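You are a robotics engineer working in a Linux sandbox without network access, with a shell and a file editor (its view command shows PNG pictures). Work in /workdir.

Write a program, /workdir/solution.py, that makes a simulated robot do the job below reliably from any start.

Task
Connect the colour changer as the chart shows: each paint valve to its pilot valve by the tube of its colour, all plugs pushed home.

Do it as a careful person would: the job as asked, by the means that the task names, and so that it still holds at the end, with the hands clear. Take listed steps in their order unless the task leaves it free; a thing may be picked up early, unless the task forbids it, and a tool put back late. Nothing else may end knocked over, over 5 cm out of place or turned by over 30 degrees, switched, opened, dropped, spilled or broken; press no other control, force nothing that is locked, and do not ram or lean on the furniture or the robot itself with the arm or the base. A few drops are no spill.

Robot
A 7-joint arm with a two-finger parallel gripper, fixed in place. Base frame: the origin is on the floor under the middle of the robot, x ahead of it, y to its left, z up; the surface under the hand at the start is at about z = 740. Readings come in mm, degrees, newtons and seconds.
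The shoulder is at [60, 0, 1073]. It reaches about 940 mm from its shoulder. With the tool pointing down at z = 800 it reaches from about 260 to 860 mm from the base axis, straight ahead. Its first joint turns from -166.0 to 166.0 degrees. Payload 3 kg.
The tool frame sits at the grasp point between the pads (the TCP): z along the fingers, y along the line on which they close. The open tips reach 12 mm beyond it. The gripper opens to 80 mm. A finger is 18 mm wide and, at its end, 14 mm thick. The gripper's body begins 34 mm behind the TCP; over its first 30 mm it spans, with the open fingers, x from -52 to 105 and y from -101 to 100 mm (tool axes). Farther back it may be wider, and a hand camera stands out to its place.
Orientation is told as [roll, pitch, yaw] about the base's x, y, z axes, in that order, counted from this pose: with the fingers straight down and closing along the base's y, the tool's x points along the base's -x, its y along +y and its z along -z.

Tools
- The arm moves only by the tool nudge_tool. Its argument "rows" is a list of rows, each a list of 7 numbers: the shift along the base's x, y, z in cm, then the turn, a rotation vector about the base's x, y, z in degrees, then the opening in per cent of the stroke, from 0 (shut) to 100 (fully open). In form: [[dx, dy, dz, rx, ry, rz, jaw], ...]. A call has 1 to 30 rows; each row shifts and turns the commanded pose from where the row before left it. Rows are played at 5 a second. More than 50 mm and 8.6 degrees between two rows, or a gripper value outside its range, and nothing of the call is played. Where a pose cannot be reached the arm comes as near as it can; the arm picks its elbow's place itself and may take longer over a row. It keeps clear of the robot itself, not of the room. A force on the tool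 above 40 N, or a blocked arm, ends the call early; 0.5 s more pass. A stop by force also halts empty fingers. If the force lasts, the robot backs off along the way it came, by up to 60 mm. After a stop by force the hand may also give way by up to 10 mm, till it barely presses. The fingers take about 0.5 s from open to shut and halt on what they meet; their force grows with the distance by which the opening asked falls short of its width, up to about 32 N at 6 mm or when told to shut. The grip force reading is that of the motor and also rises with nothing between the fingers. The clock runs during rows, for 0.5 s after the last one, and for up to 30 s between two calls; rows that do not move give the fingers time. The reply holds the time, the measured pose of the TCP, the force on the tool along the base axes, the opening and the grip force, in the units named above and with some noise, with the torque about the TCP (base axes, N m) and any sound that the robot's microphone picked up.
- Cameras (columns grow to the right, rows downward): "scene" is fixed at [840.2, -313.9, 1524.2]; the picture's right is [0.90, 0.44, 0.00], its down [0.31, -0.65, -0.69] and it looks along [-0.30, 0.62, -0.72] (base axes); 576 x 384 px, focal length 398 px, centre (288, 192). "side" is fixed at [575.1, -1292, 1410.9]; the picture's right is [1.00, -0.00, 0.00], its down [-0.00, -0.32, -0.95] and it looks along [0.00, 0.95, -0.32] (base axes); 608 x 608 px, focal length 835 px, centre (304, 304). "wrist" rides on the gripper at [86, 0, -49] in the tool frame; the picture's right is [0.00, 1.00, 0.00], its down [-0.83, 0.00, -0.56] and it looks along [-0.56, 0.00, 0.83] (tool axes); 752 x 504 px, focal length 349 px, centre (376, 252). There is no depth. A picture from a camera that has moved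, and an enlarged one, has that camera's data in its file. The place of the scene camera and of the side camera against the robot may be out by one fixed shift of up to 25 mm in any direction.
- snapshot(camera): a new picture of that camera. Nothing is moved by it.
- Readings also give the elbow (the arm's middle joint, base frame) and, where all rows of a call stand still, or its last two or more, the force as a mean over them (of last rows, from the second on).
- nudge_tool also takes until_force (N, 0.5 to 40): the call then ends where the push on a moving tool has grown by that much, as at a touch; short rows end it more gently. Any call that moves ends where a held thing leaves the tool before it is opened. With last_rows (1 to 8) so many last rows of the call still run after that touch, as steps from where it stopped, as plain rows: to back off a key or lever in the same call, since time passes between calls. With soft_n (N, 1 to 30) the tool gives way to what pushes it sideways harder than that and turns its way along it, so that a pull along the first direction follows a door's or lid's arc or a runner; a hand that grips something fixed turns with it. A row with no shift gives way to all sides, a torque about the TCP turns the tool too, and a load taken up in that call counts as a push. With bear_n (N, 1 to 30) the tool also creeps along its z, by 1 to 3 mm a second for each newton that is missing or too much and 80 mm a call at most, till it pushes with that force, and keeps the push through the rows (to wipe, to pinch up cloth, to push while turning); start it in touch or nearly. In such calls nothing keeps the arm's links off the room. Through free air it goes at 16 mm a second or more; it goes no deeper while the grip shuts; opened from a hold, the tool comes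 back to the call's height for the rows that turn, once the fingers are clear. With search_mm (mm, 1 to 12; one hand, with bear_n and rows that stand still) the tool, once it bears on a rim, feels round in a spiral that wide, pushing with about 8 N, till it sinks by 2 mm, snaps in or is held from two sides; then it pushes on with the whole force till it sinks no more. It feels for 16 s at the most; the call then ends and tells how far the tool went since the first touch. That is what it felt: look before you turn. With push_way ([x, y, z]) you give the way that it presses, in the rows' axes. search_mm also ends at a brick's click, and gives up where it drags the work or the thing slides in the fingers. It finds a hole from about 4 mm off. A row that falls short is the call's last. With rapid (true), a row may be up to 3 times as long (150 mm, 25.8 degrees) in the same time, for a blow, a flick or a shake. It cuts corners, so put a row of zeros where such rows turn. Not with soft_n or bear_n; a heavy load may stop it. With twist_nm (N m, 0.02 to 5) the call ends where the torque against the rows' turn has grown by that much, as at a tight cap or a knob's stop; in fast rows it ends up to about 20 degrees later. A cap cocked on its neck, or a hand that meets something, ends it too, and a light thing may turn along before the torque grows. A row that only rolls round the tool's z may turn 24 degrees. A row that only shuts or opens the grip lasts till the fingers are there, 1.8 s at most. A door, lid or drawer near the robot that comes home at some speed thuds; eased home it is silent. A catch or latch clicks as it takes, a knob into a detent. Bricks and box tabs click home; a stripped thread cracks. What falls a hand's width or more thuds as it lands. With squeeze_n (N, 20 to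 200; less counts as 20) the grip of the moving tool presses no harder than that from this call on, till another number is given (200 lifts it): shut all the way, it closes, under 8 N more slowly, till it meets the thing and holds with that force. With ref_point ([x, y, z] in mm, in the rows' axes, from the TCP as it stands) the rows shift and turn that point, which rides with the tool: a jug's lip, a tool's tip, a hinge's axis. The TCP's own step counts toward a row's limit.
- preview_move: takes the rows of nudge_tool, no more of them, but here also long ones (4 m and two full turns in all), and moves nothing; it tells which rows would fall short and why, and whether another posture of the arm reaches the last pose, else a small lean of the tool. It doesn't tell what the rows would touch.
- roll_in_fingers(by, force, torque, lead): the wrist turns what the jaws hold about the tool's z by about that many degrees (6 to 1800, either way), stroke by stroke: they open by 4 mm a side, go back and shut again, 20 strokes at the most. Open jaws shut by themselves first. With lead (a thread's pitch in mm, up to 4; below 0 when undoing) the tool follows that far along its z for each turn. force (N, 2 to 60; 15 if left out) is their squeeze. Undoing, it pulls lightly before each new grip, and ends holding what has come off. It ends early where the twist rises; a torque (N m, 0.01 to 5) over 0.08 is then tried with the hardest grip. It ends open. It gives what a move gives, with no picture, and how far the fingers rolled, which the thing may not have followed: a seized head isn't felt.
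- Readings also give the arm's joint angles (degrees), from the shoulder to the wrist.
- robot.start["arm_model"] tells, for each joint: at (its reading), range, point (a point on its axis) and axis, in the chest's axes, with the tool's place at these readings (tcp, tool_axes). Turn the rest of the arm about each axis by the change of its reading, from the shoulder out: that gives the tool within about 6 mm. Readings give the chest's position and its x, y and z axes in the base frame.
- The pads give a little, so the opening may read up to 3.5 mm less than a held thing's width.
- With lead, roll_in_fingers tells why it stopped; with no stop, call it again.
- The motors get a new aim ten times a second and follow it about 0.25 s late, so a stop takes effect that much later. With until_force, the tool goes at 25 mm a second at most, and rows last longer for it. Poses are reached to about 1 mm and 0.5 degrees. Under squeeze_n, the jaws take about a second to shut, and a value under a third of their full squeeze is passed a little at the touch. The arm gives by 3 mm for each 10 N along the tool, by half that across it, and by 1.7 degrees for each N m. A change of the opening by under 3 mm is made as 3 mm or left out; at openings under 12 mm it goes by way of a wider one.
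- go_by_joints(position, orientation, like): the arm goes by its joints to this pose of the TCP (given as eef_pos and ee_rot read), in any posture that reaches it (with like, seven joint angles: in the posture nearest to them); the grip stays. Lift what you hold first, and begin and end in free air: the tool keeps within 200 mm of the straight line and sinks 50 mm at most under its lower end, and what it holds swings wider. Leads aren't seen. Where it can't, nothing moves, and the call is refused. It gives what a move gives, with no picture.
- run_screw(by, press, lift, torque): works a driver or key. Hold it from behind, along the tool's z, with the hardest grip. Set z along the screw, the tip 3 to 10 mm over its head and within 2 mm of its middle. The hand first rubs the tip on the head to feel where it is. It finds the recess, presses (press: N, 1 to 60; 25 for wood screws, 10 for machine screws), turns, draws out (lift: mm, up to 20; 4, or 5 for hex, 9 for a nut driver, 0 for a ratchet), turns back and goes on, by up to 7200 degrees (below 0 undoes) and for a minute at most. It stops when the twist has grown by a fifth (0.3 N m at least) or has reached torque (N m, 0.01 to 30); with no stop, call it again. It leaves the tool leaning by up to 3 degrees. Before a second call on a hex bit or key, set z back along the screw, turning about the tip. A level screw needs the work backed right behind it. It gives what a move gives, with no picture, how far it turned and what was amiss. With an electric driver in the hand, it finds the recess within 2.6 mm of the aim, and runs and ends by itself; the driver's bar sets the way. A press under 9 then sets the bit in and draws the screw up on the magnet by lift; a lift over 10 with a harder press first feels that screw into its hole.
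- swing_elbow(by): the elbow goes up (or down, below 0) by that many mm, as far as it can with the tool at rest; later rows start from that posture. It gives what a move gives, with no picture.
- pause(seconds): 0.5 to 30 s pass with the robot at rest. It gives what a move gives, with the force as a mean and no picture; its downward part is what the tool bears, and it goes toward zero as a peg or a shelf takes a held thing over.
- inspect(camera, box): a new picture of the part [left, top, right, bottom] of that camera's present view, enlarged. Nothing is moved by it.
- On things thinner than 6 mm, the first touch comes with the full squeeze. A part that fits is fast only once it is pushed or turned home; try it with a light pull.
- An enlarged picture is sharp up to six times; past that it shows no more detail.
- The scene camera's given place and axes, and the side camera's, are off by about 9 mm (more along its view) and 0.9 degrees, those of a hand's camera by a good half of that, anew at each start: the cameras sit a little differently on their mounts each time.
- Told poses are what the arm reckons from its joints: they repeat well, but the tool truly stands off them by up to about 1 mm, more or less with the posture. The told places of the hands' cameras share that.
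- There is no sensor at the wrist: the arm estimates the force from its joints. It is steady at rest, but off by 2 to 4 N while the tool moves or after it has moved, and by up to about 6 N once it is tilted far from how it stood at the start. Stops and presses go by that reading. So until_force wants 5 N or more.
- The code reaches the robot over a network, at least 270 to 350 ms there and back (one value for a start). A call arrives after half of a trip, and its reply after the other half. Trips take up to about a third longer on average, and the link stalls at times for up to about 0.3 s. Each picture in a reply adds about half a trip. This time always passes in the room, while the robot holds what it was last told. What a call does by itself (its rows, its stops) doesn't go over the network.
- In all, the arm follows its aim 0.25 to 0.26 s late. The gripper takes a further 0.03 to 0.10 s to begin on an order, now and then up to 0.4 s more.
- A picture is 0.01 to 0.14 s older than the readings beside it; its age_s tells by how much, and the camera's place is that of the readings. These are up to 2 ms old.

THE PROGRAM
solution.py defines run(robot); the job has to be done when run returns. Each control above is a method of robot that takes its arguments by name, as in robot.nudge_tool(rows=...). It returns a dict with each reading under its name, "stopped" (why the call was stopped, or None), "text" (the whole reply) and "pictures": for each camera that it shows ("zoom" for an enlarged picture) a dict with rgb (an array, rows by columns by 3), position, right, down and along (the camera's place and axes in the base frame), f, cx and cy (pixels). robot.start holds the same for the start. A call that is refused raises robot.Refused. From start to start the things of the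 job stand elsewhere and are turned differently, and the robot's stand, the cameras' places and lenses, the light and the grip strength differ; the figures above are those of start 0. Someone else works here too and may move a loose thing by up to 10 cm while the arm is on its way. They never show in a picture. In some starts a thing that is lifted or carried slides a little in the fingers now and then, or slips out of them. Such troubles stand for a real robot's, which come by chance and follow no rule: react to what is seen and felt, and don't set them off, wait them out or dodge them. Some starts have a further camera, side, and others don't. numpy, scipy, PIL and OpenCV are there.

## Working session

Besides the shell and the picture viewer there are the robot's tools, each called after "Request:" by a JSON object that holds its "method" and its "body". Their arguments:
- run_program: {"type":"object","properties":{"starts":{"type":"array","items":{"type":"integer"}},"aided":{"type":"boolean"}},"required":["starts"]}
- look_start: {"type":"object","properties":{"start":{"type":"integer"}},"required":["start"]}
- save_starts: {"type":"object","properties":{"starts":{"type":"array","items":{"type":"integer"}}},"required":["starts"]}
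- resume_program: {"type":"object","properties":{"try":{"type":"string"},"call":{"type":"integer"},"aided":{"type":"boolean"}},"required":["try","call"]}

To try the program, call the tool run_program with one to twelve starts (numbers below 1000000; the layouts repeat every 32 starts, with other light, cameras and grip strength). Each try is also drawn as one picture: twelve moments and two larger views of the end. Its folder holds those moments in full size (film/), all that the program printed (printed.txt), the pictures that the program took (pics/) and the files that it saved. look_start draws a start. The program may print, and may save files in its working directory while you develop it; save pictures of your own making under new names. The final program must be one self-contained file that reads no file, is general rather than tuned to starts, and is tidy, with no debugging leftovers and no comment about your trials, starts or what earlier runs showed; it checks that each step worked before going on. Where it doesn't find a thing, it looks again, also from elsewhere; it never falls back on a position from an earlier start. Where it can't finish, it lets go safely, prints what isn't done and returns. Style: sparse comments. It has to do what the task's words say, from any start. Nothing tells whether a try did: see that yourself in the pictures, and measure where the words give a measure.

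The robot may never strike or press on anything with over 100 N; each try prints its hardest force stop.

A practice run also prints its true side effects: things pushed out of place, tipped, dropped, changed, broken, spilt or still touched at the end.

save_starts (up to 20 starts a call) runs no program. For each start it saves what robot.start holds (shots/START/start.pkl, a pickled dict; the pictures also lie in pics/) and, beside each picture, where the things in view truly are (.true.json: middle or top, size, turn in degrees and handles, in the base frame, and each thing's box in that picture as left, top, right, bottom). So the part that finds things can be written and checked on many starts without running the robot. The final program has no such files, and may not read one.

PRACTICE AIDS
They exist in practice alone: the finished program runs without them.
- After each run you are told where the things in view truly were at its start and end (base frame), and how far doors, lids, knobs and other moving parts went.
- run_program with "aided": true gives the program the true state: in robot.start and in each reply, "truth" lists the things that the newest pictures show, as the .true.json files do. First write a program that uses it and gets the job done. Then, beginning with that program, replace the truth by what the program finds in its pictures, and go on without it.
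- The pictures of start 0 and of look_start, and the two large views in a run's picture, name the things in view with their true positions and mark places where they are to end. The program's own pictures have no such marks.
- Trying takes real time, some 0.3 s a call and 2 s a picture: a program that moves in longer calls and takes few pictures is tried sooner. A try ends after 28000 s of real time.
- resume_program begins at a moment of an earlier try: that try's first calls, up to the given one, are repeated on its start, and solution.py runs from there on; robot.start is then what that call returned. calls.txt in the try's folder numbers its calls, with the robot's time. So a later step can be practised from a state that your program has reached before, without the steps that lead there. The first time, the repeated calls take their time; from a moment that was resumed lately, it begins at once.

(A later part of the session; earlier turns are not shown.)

```bash
cd /workdir && cat src/a_core.py src/b_fixture.py src/f_arm.py src/g_setup.py
```

```text
"""Connects the colour changer's pilot tubes as its chart shows.

Lengths are mm, angles degrees. The work frame lies on the bench under the middle of the
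socket row: x into the valve blocks, y along them to the left, z up.
"""
from contextlib import suppress

import cv2
import numpy as np
from scipy import ndimage
from scipy.optimize import least_squares, linear_sum_assignment
from scipy.spatial.distance import cdist
from scipy.spatial.transform import Rotation

COLOURS = ("red", "orange", "yellow", "green", "blue", "purple", "white", "brown")
HUES = {"red": 0, "orange": 25, "yellow": 52, "green": 130, "blue": 218, "purple": 274}

# The colour changer
BENCH_Z = 740.0
PAINT_Y = np.array([119.0, 85, 51, 17, -17, -51, -85, -119])
PILOT_Y = np.array([286.0, 252, 218, 184, -184, -218, -252, -286])
SOCKET_Y = np.r_[PAINT_Y, PILOT_Y]
SOCKET_Z, LABEL_Z, CAP_X, CAP_Z = 39.8, 62.0, 25.0, 111.0

# A plug's pin, barrel and ferrule: (rear, front, rear radius, front radius) from the barrel's middle
PLUG_PARTS = np.array([[13.0, 25, 2.5, 2.5], [-13, 13, 6.4, 6.4], [-22, -13, 3, 4.5]])
PLUG_TIP, PLUG_SHOULDER, PLUG_TAIL, PLUG_R = 25.0, 13.0, -22.0, 6.5
IN_SOCKET = np.array([11, 4, 5, 14, 18])
TUBE_LENGTH, TUBE_R, TUBE_STEP = 360.0, 2.2, 5.0

# The arm
REACH = 700.0
CAMERA_AT, CAMERA_ALONG = np.array([86, 0, -48.5]), np.array([-0.562, 0, 0.827])
BETWEEN_FINGERS = [253, 339, 499, 504]
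TOOL_DOWN = np.diag([-1.0, 1.0, -1.0])
UP = np.array([0.0, 0.0, 1.0])


class GiveUp(Exception):
    pass


def unit(v):
    return v / np.maximum(np.linalg.norm(v, axis=-1, keepdims=True), 1e-9)


def wrap(angle):
    return (angle + 180) % 360 - 180


def turn_z(angle):
    return Rotation.from_euler("z", angle, degrees=True).as_matrix()


def heading(yaw, pitch=0.0):
    yaw, pitch = np.broadcast_arrays(np.radians(yaw), np.radians(pitch))
    return np.stack([np.cos(yaw) * np.cos(pitch), np.sin(yaw) * np.cos(pitch), np.sin(pitch)], -1)


def yaw_of(v):
    return np.degrees(np.arctan2(v[..., 1], v[..., 0]))


def tool_axes(yaw=0.0, lean=0.0, roll=0.0):
    """Tool axes as columns; a positive lean swings the fingertips forward."""
    angles = np.stack(np.broadcast_arrays(roll, -lean, yaw), -1)
    return Rotation.from_euler("xyz", angles, degrees=True).as_matrix() @ TOOL_DOWN


def grid(xs, ys, zs):
    return np.stack(np.meshgrid(xs, ys, zs, indexing="ij"), -1).astype(np.float32).squeeze()


def blur(image, sigma):
    return cv2.GaussianBlur(image.astype(np.float32), (0, 0), sigma)


def ramp(x, zero, one):
    return np.clip((x - zero) / (one - zero), 0, 1)


def lookup(image, pixels):
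    """Bilinear values of an image at pixel places of any shape; zero outside."""
    flat = pixels.reshape(-1, 2)
    width = min(max(len(flat), 1), 4096)
    padded = np.zeros((len(flat) // width + 1, width, 2), np.float32)
    padded.reshape(-1, 2)[:len(flat)] = flat.clip(-9, 9999)
    source = image if image.dtype == np.uint8 else image.astype(np.float32, copy=False)
    values = cv2.remap(source, padded, None, cv2.INTER_LINEAR).astype(np.float32)
    depth = image.shape[2:]
    return values.reshape(-1, *depth)[:len(flat)].reshape(pixels.shape[:-1] + depth)


class View:
    """A picture with its camera in the work frame (frame: x, y, z, yaw in the base frame)."""

    def __init__(self, picture, frame, mount=np.zeros(6)):
        told = np.stack([picture[k] for k in ("right", "down", "along")], 1)
        told = Rotation.from_matrix(told).as_matrix()
        back = turn_z(-frame[3])
        self.pos = back @ (picture["position"] + told @ mount[:3] - frame[:3])
        self.axes = back @ told @ Rotation.from_rotvec(mount[3:], degrees=True).as_matrix()
        self.f, self.centre = picture["f"], np.array([picture["cx"], picture["cy"]]) - 0.5
        self.rgb = picture["rgb"]

    def project(self, points):
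        q = (points - self.pos) @ self.axes
        return q[..., :2] * (self.f / np.maximum(q[..., 2:], 1.0)) + self.centre

    def sample(self, image, points):
        return lookup(image, self.project(points))

    def shows(self, points):
        uv = self.project(points)
        return ((uv >= 0) & (uv <= np.array(self.rgb.shape[1::-1]) - 1)).all(-1)


def changer_height(points, margin=0.0):
    """Height of the valve blocks, and of the chart behind them, under each point."""
    x, y = points[..., 0] + margin, abs(points[..., 1]) - margin
    height = np.where(x > 14, 117.0, np.where((x > 5) & (y > 160), 110.0, 73.0))
    height = np.maximum(height * (x < 75 + 2 * margin), np.minimum((x - 60) * 1.75, 290))
    return height * ((x > 0) & (y < 307))


def guess_changer(view):
    """Best (score, x, y, yaw) for the rows of coloured caps and labels between dark blocks."""
    hue, sat, val = cv2.split(cv2.cvtColor(blur(view.rgb, 0.7) / 255, cv2.COLOR_RGB2HSV))
    step, pad = 5.0, 70
    xs, ys = np.arange(-200, 1200, step), np.arange(-1100, 1100, step)

    def level(mask, z):
        return np.pad(blur(view.sample(mask, grid(xs, ys, z)), 0.8), pad)

    marks = []
    for y, centre in zip(PAINT_Y, HUES.values()):
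        mask = (abs(wrap(hue - centre)) < (13 if centre < 90 else 28)) & (sat > 0.35) & (val > 0.15)
        marks += [(level(mask, CAP_Z), CAP_X, y), (level(mask, LABEL_Z), 0, y)]
    dark = 0.25 * level((val < 0.5 * np.percentile(val, 80)) & (sat < 0.35), 20)
    marks += [(dark, 0, y) for y in PILOT_Y]
    best = (0.0, 0.0, 0.0, 0.0)
    for yaw in np.arange(-120, 120, 2.0):
        total, turn = 0, turn_z(yaw)[:2, :2]
        for image, x, y in marks:
            i, j = np.rint(turn @ [x, y] / step).astype(int) + pad
            total = total + image[i:i + len(xs), j:j + len(ys)]
        i, j = np.unravel_index(total.argmax(), total.shape)
        best = max(best, (total[i, j], xs[i], ys[j], yaw))
    return best


def peak(scores):
    """Height and sub-cell place of a score map's maximum, counted from the map's middle."""
    i, j = np.array(np.unravel_index(scores[1:-1, 1:-1].argmax(), np.array(scores.shape) - 2)) + 1
    fine = [0.5 * (a - c) / min(a - 2 * b + c, -1e-6)
            for a, b, c in (scores[i - 1:i + 2, j], scores[i, j - 1:j + 2])]
    if max(np.abs(fine)) > 1:
        return 0.0, np.zeros(2)
    return scores[i, j], np.array([i, j]) + fine - (np.array(scores.shape) - 1) / 2


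def find_rings(view, reach, ys=SOCKET_Y):
    """The sockets' brass rings as (expected point, point seen on the blocks' face)."""
    cell = 0.25
    span = np.arange(-11, 11.1, cell)
    radius = np.hypot(*np.meshgrid(span, span))
    template = blur((radius > 5.75) & (radius < 8.5), 2.5)
    span = np.arange(-11 - reach, 11.1 + reach, cell)
    found = []
    for y in ys:
        points = grid(0, y + span, SOCKET_Z + span)
        if view.shows(points).all():
            patch = view.sample(view.rgb, points)
            scores = cv2.matchTemplate(patch[..., 0] - patch[..., 2], template, cv2.TM_CCOEFF_NORMED)
            score, shift = peak(scores)
            if score > 0.8:
                centre = np.array([0, y, SOCKET_Z])
                found.append((centre, centre + np.r_[0, shift * cell]))
    return found


def adjust(sightings, frame, mount):
    """Fits the work frame and the wrist camera's mounting error to ring sightings."""
    def misfit(x):
        errors = [(View(picture, x[:4], x[4:]).project(points) - pixels).ravel()
                  for picture, points, pixels in sightings]
        return np.concatenate(errors + [x[4:7] / 8, x[7:] / 0.8, [(x[2] - BENCH_Z) / 10]])

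    fit = least_squares(misfit, np.r_[frame, mount], loss="soft_l1")
    return fit.x[:4], fit.x[4:], np.sqrt(np.mean(fit.fun[:-7] ** 2))


class Arm:
    """Moves the tool and takes wrist pictures, all in the work frame."""

    def __init__(self, robot):
        self.robot = robot
        self.frame, self.mount = np.array([0, 0, BENCH_Z, 0]), np.zeros(6)
        self.reading = robot.start
        self.opening = self.reading["grip_width"]
        self.shoulder_in_base = np.array(self.reading["chest position"]) + [60, 0, 0]
        self.aim = self.pose_in_base()
        self.heard = set()

    def pose_in_base(self):
        turn = Rotation.from_euler("xyz", self.reading["ee_rot"], degrees=True).as_matrix()
        return np.array(self.reading["eef_pos"]), turn @ TOOL_DOWN

    def local(self, point):
        return (point - self.frame[:3]) @ turn_z(self.frame[3])

    @property
    def pos(self):
        return self.local(self.pose_in_base()[0])

    @property
    def axes(self):
        return turn_z(-self.frame[3]) @ self.pose_in_base()[1]

    @property
    def force(self):
        return np.array(self.reading["wrist_force"]) @ turn_z(self.frame[3])

    @property
    def width(self):
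        return self.reading["grip_width"]

    def stretch(self, pos, axes):
        """Distance from the shoulder to the wrist's centre."""
        along = axes[..., 2]
        out = pos - 207 * along - self.local(self.shoulder_in_base)
        axial = (out * along).sum(-1)
        return np.hypot(axial, np.sqrt((out ** 2).sum(-1) - axial ** 2) - 88)

    def rows(self, poses, step):
        turn, (here, facing), rows = turn_z(self.frame[3]), self.aim, []
        for pos, axes in poses:
            there = here if pos is None else turn @ pos + self.frame[:3]
            turned = facing if axes is None else turn @ axes
            spin = Rotation.from_matrix(turned @ facing.T).as_rotvec(degrees=True)
            count = int(max(np.linalg.norm(there - here) / step, np.linalg.norm(spin) / 8)) + 1
            row = np.r_[(there - here) / 10, spin] / count
            rows += [row.tolist() + [float(np.clip(self.opening / 0.8, 0, 100))]] * count
            here, facing = there, turned
        return rows, (here, facing)

    def follow(self, poses, opening=None, step=45.0, rest=0, **options):
        """Goes through the poses; False if the move was stopped."""
        if opening is not None:
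            self.opening = opening
        rows, aim = self.rows(poses, step)
        rows += [[0.0] * 6 + rows[-1][6:]] * rest
        for first in range(0, len(rows), 30):
            self.note(self.robot.nudge_tool(rows=rows[first:first + 30], **options))
            if self.reading["stopped"] or "out of reach" in self.reading["text"]:
                return False
        if "bear_n" not in options:
            self.aim = aim
        return True

    def note(self, reading):
        self.reading = reading
        self.aim = self.pose_in_base()
        for line in reading["text"].splitlines():
            if line.startswith("heard:"):
                self.heard |= {sound for sound in ("snap", "pop") if sound in line}
        TRACE(self)  # DEV

    def settle(self, pos, axes=None, **options):
        """Goes to a pose in free air and counts further moves from where the tool comes to rest."""
        done = self.move(pos, axes, rest=2, **options)
        self.aim = self.pose_in_base()
        return done

    def move(self, pos=None, axes=None, **options):
        return self.follow([(pos, axes)], **options)

    def ease_to(self, pos, axes=None):
        """Goes to a pose, slowly over the last few mm, and stops at a touch."""
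        way = pos - self.pos
        poses = [(pos - short * unit(way), axes) for short in np.arange(min(np.linalg.norm(way), 5) // 1, -1, -1)]
        return self.follow(poses, until_force=10)

    def unwind(self):
        """Draws the hand up and back with the wrist as it stands, and takes the plain posture there."""
        joints, inward = self.reading["joint angles"], self.inward(self.pos)
        forearm_rise, flipped = abs(joints[1]) + joints[3] - 115, abs(joints[4]) > 80
        tilt = Rotation.from_rotvec(flipped * forearm_rise * np.cross(UP, inward), degrees=True)
        pos = np.r_[(self.local(self.shoulder_in_base) - 450 * inward)[:2], 340]
        self.move(pos, tilt.as_matrix() @ self.axes)
        LOG("UNWIND", np.array(joints), np.array(self.reading["joint angles"]), self.pos)  # DEV
        if self.pos[2] > 270:
            bearing = float(yaw_of(-inward) + self.frame[3])
            with suppress(self.robot.Refused):
                self.note(self.robot.go_by_joints(position=self.aim[0].tolist(), orientation=[0, 0, bearing],
                                                  like=[bearing, -20, 0, 135, 0, 65, 0]))
            self.settle(None)

    def travel(self, pos, axes):
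        """Goes to a pose high above the bench, with the hand open and the arm unwound."""
        if self.pos[2] < 125:
            self.move(np.r_[self.pos[:2], 140])
        if (np.abs(self.reading["joint angles"])[[2, 4]] > [45, 80]).any():
            self.unwind()
        if not self.move(pos, axes, opening=80, rest=1):
            self.unwind()
            self.move(pos, axes, rest=1)

    def picture(self):
        return self.robot.snapshot(camera="wrist")["pictures"]["wrist"]

    def inward(self, pos):
        return unit((self.local(self.shoulder_in_base) - pos) * [1, 1, 0])

    def picture_from(self, pos, axes):
        while self.stretch(pos, axes) > REACH - 20:
            pos = pos + 5 * self.inward(pos)
        self.travel(pos, axes)
        return self.picture()

    def picture_of(self, target, eye):
        """A picture of a point, from as near to eye as the arm reaches."""
        while True:
            along = unit(np.subtract(target, eye))
            roll = np.arcsin(np.clip(along[1] / CAMERA_ALONG[2], -0.7, 0.7))
            lean = np.arctan2(along[0], -along[2]) + np.arctan2(CAMERA_ALONG[0], CAMERA_ALONG[2] * np.cos(roll))
            axes = tool_axes(0, np.degrees(lean), np.degrees(roll))
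            pos = eye - axes @ CAMERA_AT
            if self.stretch(pos, axes) <= REACH - 20:
                return self.picture_from(pos, axes)
            eye = eye + 5 * self.inward(pos)

    def view(self, picture):
        return View(picture, self.frame, self.mount)


def find_changer(arm):
    """Sets the work frame roughly and returns a wrist picture of the whole changer."""
    base = np.array([0, 0, BENCH_Z, 0])

    def pictures():
        start = arm.robot.start["pictures"]
        yield from (start[name] for name in ("wrist", "scene", "side") if name in start)
        for bearing in (45, 0, -45, 80):
            arm.frame = base
            yield arm.picture_from(430 * heading(bearing) + 330 * UP, tool_axes(bearing, 10))
            yield arm.robot.snapshot(camera="scene")["pictures"]["scene"]

    for picture in pictures():
        for confirmed in (False, True):
            score, x, y, yaw = guess_changer(View(picture, base))
            if score < 8:
                break
            arm.frame = np.array([x, y, BENCH_Z, yaw])
            if confirmed:
                return picture
            picture = arm.picture_from(np.array([-130, 0, 220]), tool_axes(0, 12))
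    raise GiveUp("the colour changer was not found")


def calibrate(arm, overview):
    """Refines the work frame and the camera mount from several views of the sockets."""
    stations = [([-100, 0, 140], (0, 20, 0)), ([-120, 230, 110], (-30, 20, 0)),
                ([-90, 200, 130], (0, 8, 20)), ([-80, 20, 100], (0, 25, 0)),
                ([-110, -150, 130], (0, 18, -20)), ([-130, -180, 110], (28, 22, 0))]
    sightings, error = [], np.inf

    def add(picture, reach):
        view = arm.view(picture)
        rings = find_rings(view, reach)
        if len(rings) < 3:
            return error
        points, seen = map(np.array, zip(*rings))
        sightings.append((picture, points, view.project(seen)))
        arm.frame, arm.mount, misfit = adjust(sightings, arm.frame, arm.mount)
        LOG("cal", len(rings), arm.frame, arm.mount, round(misfit, 2))  # DEV
        return misfit

    add(overview, 15)
    for lift in (0, 25):
        for pos, angles in stations:
            error = add(arm.picture_from(pos + lift * UP, tool_axes(*angles)), 12)
        if len(sightings) >= 6 and error < 1.5:
            return
    raise GiveUp("the sockets could not be measured")
```

```bash
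cd /workdir && cat src/e1_rod.py dev/exp1.py dev/devhooks.py dev/stat.sh dev/lib.py dev/seq.py dev/ed.py; nproc; ls runs | tail -20
```

```text
# A tube with its two plugs as a chain of links on the bench
LINK, LINKS = 20.0, 22
BENDING, PLUG_DRAG = 2600.0, 5.0
BOW = np.exp(-0.5 * ((np.arange(1, LINKS) - LINKS / 2) / 1.3) ** 2)


def resample(line, count):
    arc = np.r_[0, np.linalg.norm(np.diff(line, axis=0), axis=1).cumsum()]
    return np.stack([np.interp(np.linspace(0, arc[-1], count), arc, column) for column in line.T], 1)


def chain_of(plug):
    """The chain's joints from this plug to its mate; an unseen stretch is taken as a bow."""
    line, back = plug.tube[:, :2], plug.mate.tube[::-1, :2]
    full = int(TUBE_LENGTH / TUBE_STEP) + 1
    if len(line) < len(back):
        line = line[:max(full - len(back), 1)]
    else:
        back = back[-max(full - len(line), 1):]
    gap, missing = back[0] - line[-1], TUBE_STEP * (full + 1 - len(line) - len(back))
    middle, out = line[-1] + gap / 2, unit(gap[::-1] * [1, -1])
    out *= np.sign(out @ (middle - (line[-5:][0] + back[:5][-1]) / 2))
    depth = 0.5 * np.sqrt(max(missing ** 2 - 1.5 * gap @ gap, 0))
    turn = np.linspace(0, np.pi, 9)[:, None]
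    bow = middle - gap / 2 * np.cos(turn) + depth * out * np.sin(turn)
    ends = PLUG_TAIL + LINK * np.array([2.0, 1])
    return np.vstack([plug.along(ends)[:, :2], resample(np.vstack([line, bow, back]), LINKS - 3),
                      plug.mate.along(ends[::-1])[:, :2]])


def bends(chain):
    return wrap(np.diff(yaw_of(np.diff(chain, axis=0))))


def handedness(chain):
    """1 if the bow that is set into the tube's middle turns left, else -1."""
    return 1 if bends(chain) @ BOW ** 0.3 > 0 else -1


def coiled(chain):
    """Whether a chain crosses itself or is bent much more than its bow needs."""
    joints = chain @ [1, 1j]
    side = ((joints - joints[:-1, None]) * np.diff(joints).conj()[:, None]).imag
    straddles = side[:, :-1] * side[:, 1:] < -1e-3
    return (straddles & straddles.T).any() or abs(bends(chain[::2])).sum() > 380


def plain_bow(spread, uneven):
    """A chain at rest with its apex at the origin, its plugs toward x and the first one at y = spread."""
    arc = LINK * (LINKS / 2 - np.arange(LINKS + 1)) + uneven
    turn = np.clip(arc / spread, -np.pi / 2, np.pi / 2)
    return np.c_[abs(arc) + abs(spread) * (1 - np.cos(turn) - abs(turn)), spread * np.sin(turn)]


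def slide(chain, held, fixed, steps):
    """Where a chain ends up, by bending against friction, for many ways of the held joints.

    steps: (way, step, held joint, xy); fixed: the joints that stay in a socket.
    """
    index = np.arange(LINKS + 1)
    drag = np.where((index < 3) | (index > LINKS - 3), PLUG_DRAG, 1.0)
    lengths = np.linalg.norm(np.diff(chain, axis=0), axis=1)
    angles = np.unwrap(np.radians(yaw_of(np.diff(chain, axis=0))))
    rest = 0.95 * np.pi * handedness(chain) * BOW / BOW.sum()
    stiffness = BENDING * np.r_[50, 2, np.ones(LINKS - 5), 2, 50]
    bend = np.c_[np.zeros((LINKS - 1, 2)), np.diff(np.eye(LINKS), axis=0)]
    elastic = bend.T @ (stiffness[:, None] * bend) + np.diag(np.r_[0, 0, np.full(LINKS, BENDING)])
    before = np.tri(LINKS + 1, LINKS, -1)
    state = np.tile(np.r_[chain[0], angles], (len(steps), 1))

    def shape():
        links = lengths * np.exp(1j * state[:, 2:])
        return state[:, :1] + 1j * state[:, 1:2] + links @ before.T, links

    for step in np.moveaxis(steps @ [1, 1j], 1, 0):
        start = shape()[0]
        for slack in (3.0, 0.5, 0.2, 0.1):
            joints, links = shape()
            weight, target = drag / (abs(joints - start) + slack), start.copy()
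            wall = (joints.real > -6) & (abs(joints.imag) < 307)
            weight[wall], target[wall] = weight[wall] + 3, -6 + 1j * joints.imag[wall]
            weight[:, held], target[:, held] = 3000, step
            weight[:, fixed], target[:, fixed] = 3000, chain[fixed] @ [1, 1j]
            jacobian = np.concatenate([np.broadcast_to([1, 1j], joints.shape + (2,)),
                                       1j * links[:, None] * before], 2)
            weighted = (jacobian.conj() * weight[..., None]).swapaxes(1, 2)
            force = (weighted @ (target - joints)[..., None]).real
            force -= ((stiffness * (state @ bend.T - rest)) @ bend)[..., None]
            state += np.linalg.solve((weighted @ jacobian).real + elastic, force)[..., 0]
    joints = shape()[0]
    return np.stack([joints.real, joints.imag], -1)


def ride(points, ways, count=20):
    """Steps of points that ride with the hand along ways of (x, y, yaw) corners."""
    poses = np.array([resample(np.array(way, float), count + 1) for way in ways])
    places, turns = poses[..., :2] @ [1, 1j], np.exp(1j * np.radians(poses[..., 2] - poses[:, :1, 2]))
    moved = places[:, 1:, None] + turns[:, 1:, None] * (points @ [1, 1j] - places[:, :1, None])
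    return np.stack([moved.real, moved.imag], -1)



def at_rest(chain, joint):
    bends = np.radians(wrap(np.diff(yaw_of(np.diff(chain, axis=0)))))
    middle = np.exp(-0.5 * ((np.arange(1, LINKS) - LINKS / 2) / 1.3) ** 2)
    rest = 0.98 * np.pi * np.sign(bends @ middle ** 0.3) * middle / middle.sum()
    links = np.exp(1j * np.r_[0, rest.cumsum()])
    joints = np.r_[0, links.cumsum()] * LINK * (unit(chain[joint + 1] - chain[joint]) @ [1, 1j]) / links[joint]
    joints += chain[joint] @ [1, 1j] - joints[joint]
    return np.c_[joints.real, joints.imag]

def look(job):
    sights = job.overhead() + job.aslant()
    plugs = join_up(sights, find_plugs(sights, job.sockets, job.seated, []))
    SAVE("survey", (job.arm.frame, job.arm.mount, [(p.colour, p.pose, p.tube, p.socket, p.score) for p in plugs]))
    return plugs

def run(robot):
    robot = Counted(robot)
    arm = Arm(robot); job = Job(arm)
    calibrate(arm, find_changer(arm))
    job.sockets = {c: (PAINT_Y[i], PILOT_Y[n - 1]) for i, (c, n) in enumerate(zip(COLOURS, (2, 4, 1, 3, 7, 5, 8, 6)))}
    P = Planner(arm, job.sockets); done = []
    for n in range(4):
        plugs = look(job)
        if done: LOG("result", [p.pose for p in plugs if p.colour == done[-1]])
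        if n == 3: break
        def crowd(p): return (cdist(p.tube[:, :2], beads([q for q in plugs if q.colour != p.colour])[:, :2]).min(1) < 8).sum()
        for plug in sorted([p for p in plugs if p.colour not in done and len(p.tube) > 34], key=lambda p: -crowd(p)):
            others = beads([q for q in plugs if q.colour != plug.colour]); own = tube_beads(plug); chain = chain_of(plug); best = []
            for i in range(26, min(len(own) - 3, 47), 2):
                things = np.vstack([others, own[:i - 7], own[i + 8:]])
                g = P.shifting_grasp(plug.colour, own[i, :3], yaw_of(own[i - 1] - own[i + 1]), TUBE_R, things)
                j = 2 + int(TUBE_STEP * i / LINK); U = at_rest(chain, j); facing = yaw_of(U[0] + U[-1] - 2 * U[LINKS // 2])
                c0 = g.cost + abs(i - 36) / 8
                if c0 > 4: continue
                for yaw in (-40, 0, 40):
                    for y in range(-360, 361, 30):
                        start = np.r_[g.pos[:2], g.yaw]; end = np.array([-255, y, g.yaw + wrap(yaw - facing)])
                        res = ride(U, [[start, end]], 1)[0, 0]
                        d = cdist(res, others[:, :2]).min(1)
                        c = c0 + 3 * ramp(d[[0, 1, -2, -1]].min(), 50, 10) + ramp(d, 20, 5).mean() * 3 + wrist_cost(arm, np.r_[end[:2], 0], end[2]) + abs(res[:, 1]).max() / 600
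                        c += hand_cost(arm, np.array([[end[0] + 150, end[1], 300.]]), tool_axes(end[2:], g.lean))[0]
                        best.append((c, i, g, end, res, yaw))
            if best: break
        c, i, g, end, res, yaw = min(best, key=lambda b: b[0]); done.append(plug.colour)
        move = Move(plug, g, [np.r_[g.pos[:2], g.yaw], end], c, None, True)
        LOG("DRAG", plug.colour, plug.pose, "to", end, g.pos, g.yaw, g.lean, "i", i, "cost", c)
        LOG("predict", [p.pose for p in laid(plug, res, None)])
        if not job.pick(move): LOG("PICK FAILED"); continue
        mid = chain.mean(0)
        for k in (0.25, 0.5, 0.75, 1):
            ok = arm.move(np.r_[g.pos[:2] + min(1, 1.6 * k) * (mid - g.pos[:2]), 340 * k], until_force=10)
            LOG("lift", arm.pos, arm.force, arm.width, ok)
            if k in (0.5, 1): robot.snapshot(camera="scene")
            if not ok: break
        axes, fwd = tool_axes(end[2], g.lean), heading(yaw)[:2]
        arm.move(np.r_[end[:2] + 150 * fwd, max(arm.pos[2], 300)], axes, step=20, rest=4)
        robot.snapshot(camera="scene")
        arm.follow([(np.r_[end[:2] + a * fwd, z], axes) for a, z in ((150, 215), (95, 150))], step=12)
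        robot.snapshot(camera="scene")
        arm.follow([(np.r_[end[:2] + a * fwd, z], axes) for a, z in ((35, 70), (0, 35))], step=12)
        job.lay_down()
        LOG("heard", arm.heard)
import pickle, time
np.set_printoptions(precision=1, suppress=True, linewidth=200)
CALLS = [0]
def LOG(*a):
    with open("log.txt", "a") as f: print(f"[{CALLS[0]}]", *[np.round(x, 2) if isinstance(x, (float, np.floating)) else x for x in a], file=f)
def SAY(*a):
    print(f'[{CALLS[0]}]', *[np.round(x, 2) if isinstance(x, (float, np.floating)) else x for x in a])
STD = ('clock','eef_pos','ee_rot','wrist_force','wrist_torque','grip_width','grip_force','joint angles','elbow','chest position','chest axes',"joints allow a turn about the tool's z of",'mean force')
def TRACE(arm):
    r = arm.reading
    extra = [l for l in r['text'].split('\n') if l.split(':')[0] not in STD]
    with open('trace.txt', 'a') as f:
        print(CALLS[0], r['clock'], arm.pos, np.array(r['ee_rot']) - [0, 0, arm.frame[3]], 'F', arm.force, 'w', arm.width, np.array(r['joint angles']).round(), extra, file=f)
def SAVE(name, obj):
    pickle.dump(obj, open(f'{CALLS[0]:04d}_{name}.pkl', 'wb'))
class Counted:
    def __init__(s, robot): s._r = robot
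    def __getattr__(s, k):
        a = getattr(s._r, k)
        if k in ('start', 'Refused'): return a
        def f(**kw):
            CALLS[0] += 1
            return a(**kw)
        return f


#!/bin/bash
for d in /workdir/runs/$1_start*; do echo "$(basename $d) $(tail -1 $d/calls.txt | cut -d' ' -f2)s: $(grep -oE '^\[[0-9]+\] (PICK FAILED|[A-Z]{3,}( [A-Z]{4,})?[0-9]?|NO SNAP|weak)' $d/log.txt | cut -d' ' -f2- | sort | uniq -c | awk '{n=$1;$1="";printf "%s=%s",$0,n}')"; done
import pickle,time,glob,json,sys,os
from PIL import Image
for _f in sorted(glob.glob('/workdir/src/*.py')):
    exec(compile(open(_f).read(),_f,'exec'))
np.set_printoptions(precision=1, suppress=True, linewidth=200)
def LOG(*a): print(*[np.round(x, 2) if isinstance(x, (float, np.floating)) else x for x in a])
def SAVE(*a): pass
def ticks(im,k,a0,b0,sa,sb,every=10):
    im=np.ascontiguousarray(im.clip(0,255).astype(np.uint8)); e=int(every*k)
    for i in range(0,im.shape[1],e): cv2.putText(im,str(int(a0+sa*i/k)),(i,12),0,0.35,(255,0,255))
    for i in range(0,im.shape[0],e): cv2.putText(im,str(int(b0+sb*i/k)),(2,i+4),0,0.35,(255,0,255))
    im[::e,::5]=(0,255,255); im[::5,::e]=(0,255,255)
    return im
def tile(ims,cols,out='/workdir/pics/a.png'):
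    h=max(i.shape[0] for i in ims);w=max(i.shape[1] for i in ims)
    M=np.zeros((h*((len(ims)+cols-1)//cols),w*cols,3),np.uint8)
    for n,i in enumerate(ims):
        if i.ndim==2:i=np.dstack([i]*3)
        M[n//cols*h:n//cols*h+i.shape[0],n%cols*w:n%cols*w+i.shape[1]]=i.clip(0,255)
    Image.fromarray(M).save(out)
def vray(v,uv): return unit(v.axes@np.r_[(np.array(uv)-v.centre)/v.f,1])
def vtri(obs):
    A=np.zeros((3,3));b=np.zeros(3)
    for v,P in obs:
        d=unit(np.array(P)-v.pos) if len(P)==3 else vray(v,P);M=np.eye(3)-np.outer(d,d);A+=M;b+=M@v.pos
    return np.linalg.solve(A,b)
RGB={'red':(255,0,0),'orange':(255,140,0),'yellow':(220,220,0),'green':(0,200,0),'blue':(0,80,255),'purple':(170,0,255),'white':(0,255,255),'brown':(120,60,20)}
def overlay(v,plugs,k=1.0):
    im=cv2.resize(v.rgb,None,fx=k,fy=k,interpolation=cv2.INTER_CUBIC)
    for p in plugs:
        for q in (v.project(p.tube)+.5)*k-.5 if len(p.tube) else []: cv2.circle(im,(int(q[0]*16),int(q[1]*16)),16,(0,0,0),-1,cv2.LINE_AA,4)
        if v.shows(p.pos):
            pts=plug_outline(v,p.pose)[0]
            for q in (v.project(pts@plug_axes(p.pose).T+p.pos)+.5)*k-.5: cv2.circle(im,(int(q[0]*16),int(q[1]*16)),12 if v.f<500 else 40,(255,0,255),-1,cv2.LINE_AA,4)
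    return im
def topview(plugs,k=1.6,y0=480,extra=None,labels=True):
    im=np.full((int(380*k),int(2*y0*k),3),235,np.uint8)
    P=lambda p:(int((y0-p[1])*k),int((50-p[0])*k))
    cv2.rectangle(im,P([50,307]),P([0,-307]),(90,90,90),-1)
    for y in SOCKET_Y: cv2.circle(im,P([3,y]),3,(255,200,0),-1)
    segs=[]
    for p in plugs:
        for a,b in zip(p.tube,p.tube[1:]): segs.append((a[2],a,b,RGB[p.colour],4.4))
        segs+= [(p.pos[2],*p.along(np.array([-22,25.])),(190,160,60),5),(p.pos[2]+.1,*p.along(np.array([-8,8.])),RGB[p.colour],13)]
    for z,a,b,c,w in sorted(segs,key=lambda s:s[0]): cv2.line(im,P(a),P(b),c,int(w*k))
    for p in plugs:
        for q in p.tube[5::7] if labels else []: cv2.putText(im,str(int(round(q[2]))),P(q),0,0.35,(0,0,0))
    if extra: extra(im,P)
    return im
SOCK={c:(PAINT_Y[i],PILOT_Y[n-1]) for i,(c,n) in enumerate(zip(COLOURS,(2,4,1,3,7,5,8,6)))}
def loadpic(path):
    c=json.load(open(path[:-4]+'.json'))
    for k in ('position','right','down','along'): c[k]=np.array(c[k],float)
    c['rgb']=np.array(Image.open(path).convert('RGB')); return c
def load_survey(f):
    frame,mount,L=pickle.load(open(f,'rb'));plugs=[]
    for c,pose,tube,sock,score,*u in L:
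        p=Plug(c,pose);p.tube=tube;p.socket=sock;p.score=score;p.under=u[0] if u else set();plugs.append(p)
    for p in plugs: p.mate=next((q for q in plugs if q.colour==p.colour and q is not p),None)
    return frame,mount,plugs
def rundir(r): return glob.glob(f'/workdir/runs/*{r}')[0]
def survey_pics(r,call,n=7):
    fs=sorted(glob.glob(rundir(r)+'/pics/*_wrist.png'),key=lambda f:int(os.path.basename(f).split('_')[0]))
    return [loadpic(f) for f in [f for f in fs if int(os.path.basename(f).split('_')[0])<=call][-n:]]
def TRACE(*a): pass
def fake_arm(r,frame):
    s=int(r.split('start')[1])%32
    class R: start=pickle.load(open(f'/workdir/shots/{s}/start.pkl','rb'))
    a=Arm(R);a.frame=frame;return a
def pic_files(r):
    """call number -> picture file"""
    calls=[int(l.split()[0]) for l in open(rundir(r)+'/calls.txt') if l.split()[-1] in('snapshot','inspect')]
    fs=sorted([f for f in glob.glob(rundir(r)+'/pics/*.png') if not os.path.basename(f).startswith('000_')],key=lambda f:int(os.path.basename(f).split('_')[0]))
    assert len(fs)==len(calls),(len(fs),len(calls))
    return dict(zip(calls,fs))
def survey_pics(r,call,n=8):
    return [loadpic(f) for c,f in [(c,f) for c,f in pic_files(r).items() if c<=call][-n:]]
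import re
def trace_rows(r):
    R={}
    for l in open(rundir(r)+'/trace.txt'):
        g=re.findall(r'\[([^\]]*)\]',l)
        R[int(l.split()[0])]=[np.array(x.split(),float) for x in g[:4]]
    return R
def log_rows(r):
    for l in open(rundir(r)+'/log.txt'):
        m=re.match(r'\[(\d+)\] (.*)',l)
        if m: yield int(m[1]),m[2]
def nums(s): return np.array(re.findall(r'-?\d+\.?\d*',s),float)
from lib import *
r=sys.argv[1];a,b=(int(sys.argv[2]),int(sys.argv[3])) if len(sys.argv)>3 else (0,9999)
log=open(rundir(r)+'/log.txt').read().split('\n')
ims=[]
fs=[f for f in sorted(glob.glob(rundir(r)+'/*survey.pkl')) if a<=int(os.path.basename(f)[:4])<=b]
k=0.46 if len(fs)>12 else 0.62 if len(fs)>8 else 0.95
for f in fs:
    n=int(os.path.basename(f)[:4]);im=topview(load_survey(f)[2],k,labels=False)
    t=[l for l in log if l.startswith(f'[{n}] PICK') or l.startswith(f'[{n}] DRAG') or l.startswith(f'[{n}] LIFT')]
    cv2.putText(im,(' '.join(t[0].split())[:75] if t else str(n)),(3,im.shape[0]-6),0,0.42,(0,0,0));im[-1]=0;im[:,-1]=0
    ims.append(im)
tile(ims,4 if len(fs)>12 else 3 if len(fs)>8 else 2)
def sub(p,*pairs):
    p='/workdir/src/'+p;s=open(p).read()
    for a,b in pairs:
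        assert s.count(a)==1,(p,a,s.count(a))
        s=s.replace(a,b)
    open(p,'w').write(s)
def between(p,a,b,new):
    p='/workdir/src/'+p;s=open(p).read();i=s.index(a);j=s.index(b,i) if b else len(s)
    open(p,'w').write(s[:i]+new+s[j:])
2
012_start3082
012_start4107
012_start5133
012_start6158
012_start7183
012_start8208
012_start9233
013_start16008
013_start17197
013_start18382
013_start19568
013_start20755
013_start21942
013_start23127
013_start24312
013_start25498
014_start11284
014_start23127
014_start24312
014_start4107
```

```bash
cd /workdir && dev/stat.sh 013; grep -h "True" runs/013_*/log.txt | grep push | head -40; echo; tail -60 runs/013_start23127/log.txt | cut -c1-150
```

```text
013_start16008 1891.1s:  DRAG=5 PICK=16 SURVEY2=3 UNWIND=8
013_start17197 1680.0s:  DRAG=3 PICK=16 UNWIND=15
013_start18382 1687.6s:  DRAG=4 PICK=16 UNWIND=9
013_start19568 1672.1s:  DRAG=5 PICK=16 PICK FAILED=1 UNWIND=6
013_start20755 1872.0s:  DRAG=3 PICK=17 PICK FAILED=1 SURVEY2=4 UNWIND=8
013_start21942 1793.0s:  DRAG=4 PICK=16 ROCK=1 UNWIND=14
013_start23127 2783.5s:  DRAG=14 ENTER FAILED=1 MISS=9 PICK=17 SURVEY2=12 UNWIND=2
013_start24312 3111.9s:  DRAG=40 PICK=15 PICK FAILED=24 ROCK=1 SNAG=3 UNWIND=6
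013_start25498 1611.3s:  DRAG=3 PICK=16 ROCK=1 UNWIND=12
[1009] push [-20.6 218.   47.4] [-3.  -1.8  1.1] 12.0 set() True
[760] push [ -17.1 -218.2   47.7] [-1.2  1.6  2.3] 11.3 {'snap'} True
[1369] push [ -19.2 -285.8   47.5] [-1.7 -0.3 -0.3] 11.7 set() True
[1370] push [ -19.  -285.9   47.6] [-5.2  0.8  1.6] 11.7 set() True
[1381] push [ -18.5 -251.6   47.5] [-2.   2.4  1. ] 11.5 set() True
[1382] push [ -17.8 -251.6   47.6] [-3.7  3.   2.8] 11.5 set() True
[1429] push [-15.5 -84.8  46.8] [-4.9  1.6  0.9] 11.5 set() True
[116] push [-15.2  17.1  49.8] [-2.7  2.1 -2.2] 11.4 {'snap'} True

[1380] push [ -19.6 -251.9   47.7] [-23.8   5.    3.6] 11.5 set() False
[1381] push [ -18.5 -251.6   47.5] [-2.   2.4  1. ] 11.5 set() True
[1382] push [ -17.8 -251.6   47.6] [-3.7  3.   2.8] 11.5 set() True
[1391] press -218.0 [ -23.4 -218.1   48.4] 11.5
[1392] push [ -20.5 -218.1   47.8] [-26.2   4.    4.7] 11.7 set() False
[1393] push [ -19.8 -218.1   47.5] [-31.5   5.2   5. ] 11.7 set() False
[1402] press -184.0 [ -23.  -184.    47.6] 11.5
[1403] push [ -20.9 -184.1   47. ] [-29.8   6.    4.8] 11.7 set() False
[1404] push [ -20.2 -183.8   46.8] [-32.1   6.6   4.6] 11.7 set() False
[1413] press -119.0 [ -23.8 -119.    47.8] 11.5
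[1414] push [ -22.  -119.    47.4] [-26.7   5.8   4.2] 11.7 set() False
[1415] push [ -19.6 -118.8   47.2] [-27.5   5.3   2.3] 11.7 set() False
[1416] push [ -17.9 -118.8   46.9] [-30.    5.8   3.9] 11.7 set() False
[1417] push [ -17.3 -118.8   46.7] [-33.6   6.1   5. ] 11.7 set() False
[1426] press -85.0 [-23.3 -84.7  47.8] 11.5
[1427] push [-19.9 -84.6  47.5] [-22.4   0.5   3.1] 11.7 set() False
[1428] push [-15.7 -84.7  46.9] [-25.7   3.2   4.7] 11.5 set() False
[1429] push [-15.5 -84.8  46.8] [-4.9  1.6  0.9] 11.5 set() True
[1438] press -51.0 [-22.7 -50.6  47.8] 11.5
[1439] push [-20.8 -50.8  47.7] [-27.9   1.7   5.8] 11.7 set() False
[1440] push [-19.1 -50.6  47.3] [-27.2   2.8   4.2] 11.7 set() False
[1441] push [-17.7 -50.7  47.1] [-29.3   3.7   3.9] 11.7 set() False
[1442] push [-17.4 -50.7  47. ] [-31.7   3.5   5.2] 11.7 set() False
[1451] press -17.0 [-23.9 -16.7  47.8] 11.5
[1452] push [-21.5 -16.9  47.4] [-24.8   2.9   4.9] 11.5 set() False
[1453] push [-20.  -17.   46.7] [-28.6   2.7   6.2] 11.7 set() False
[1454] push [-19.6 -17.1  46.6] [-33.9   4.1   5.9] 11.7 set() False
[1463] press 17.0 [-24.   16.9  47.8] 11.5
[1464] push [-21.8  17.5  47.7] [-29.2   2.2   4.8] 11.7 set() False
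[1465] push [-20.7  17.3  47.2] [-30.5   1.5   5.3] 11.7 set() False
[1466] push [-20.3  17.3  47. ] [-32.9   0.3   6.2] 11.7 set() False
[1475] press 51.0 [-22.8  51.1  48.5] 11.7
[1476] push [-21.   51.4  48.2] [-30.7   2.7   5.1] 11.7 set() False
[1477] push [-19.9  51.2  47.6] [-32.5   3.8   4.6] 11.7 set() False
[1478] push [-19.4  51.1  47.4] [-34.    4.2   5.6] 11.7 set() False
[1487] press 85.0 [-23.3  85.   48.2] 11.5
[1488] push [-21.7  85.2  47.5] [-28.9  -0.5   3.9] 11.7 set() False
[1489] push [-20.7  85.5  47.2] [-30.5   0.8   4.1] 11.7 set() False
[1490] push [-20.2  85.4  46.9] [-31.7   0.1   4.9] 11.7 set() False
[1499] press 119.0 [-23.5 119.   47.8] 11.7
[1500] push [-21.7 119.4  47.4] [-29.   -0.1   6.7] 11.7 set() False
[1501] push [-20.9 119.4  47.3] [-30.8   0.6   4.8] 11.7 set() False
[1502] push [-20.4 119.4  47. ] [-32.4   0.3   5.3] 11.7 set() False
[1511] press 184.0 [-22.6 183.9  47.8] 11.7
[1512] push [-20.9 184.6  47.4] [-30.8  -3.    5.5] 11.7 set() False
[1513] push [-20.4 184.6  47.2] [-33.7  -3.7   5.4] 11.7 set() False
[1522] press 218.0 [-23.1 217.8  47.9] 11.7
[1523] push [-21.7 218.4  47.7] [-27.2  -0.7   4. ] 11.7 set() False
[1524] push [-20.8 218.2  47.2] [-29.7  -0.1   4.1] 11.7 set() False
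[1525] push [-20.  218.4  47.1] [-32.7  -1.4   3.9] 11.7 set() False
[1526] push [-19.7 218.4  47. ] [-34.8  -1.7   4.3] 11.7 set() False
[1535] press 252.0 [-23.3 252.2  47.7] 11.5
[1536] push [-19.2 252.2  47.1] [-19.9   1.3   0.3] 11.5 set() False
[1537] push [-18.3 252.2  47.1] [-33.7  -2.8   4.8] 11.5 set() False
[1538] push [-18.1 252.3  47.2] [-36.   -2.6   6.8] 11.7 set() False
[1547] press 286.0 [-22.8 286.   48.2] 11.7
[1548] push [-21.1 286.3  47.8] [-29.5  -2.9   4.7] 11.5 set() False
[1549] push [-20.1 286.4  47.7] [-33.   -4.1   5.1] 11.5 set() False
[1550] push [-19.5 286.4  47.6] [-34.2  -4.2   5. ] 11.5 set() False
[1571] survey 16 seated 16 latched 16
```

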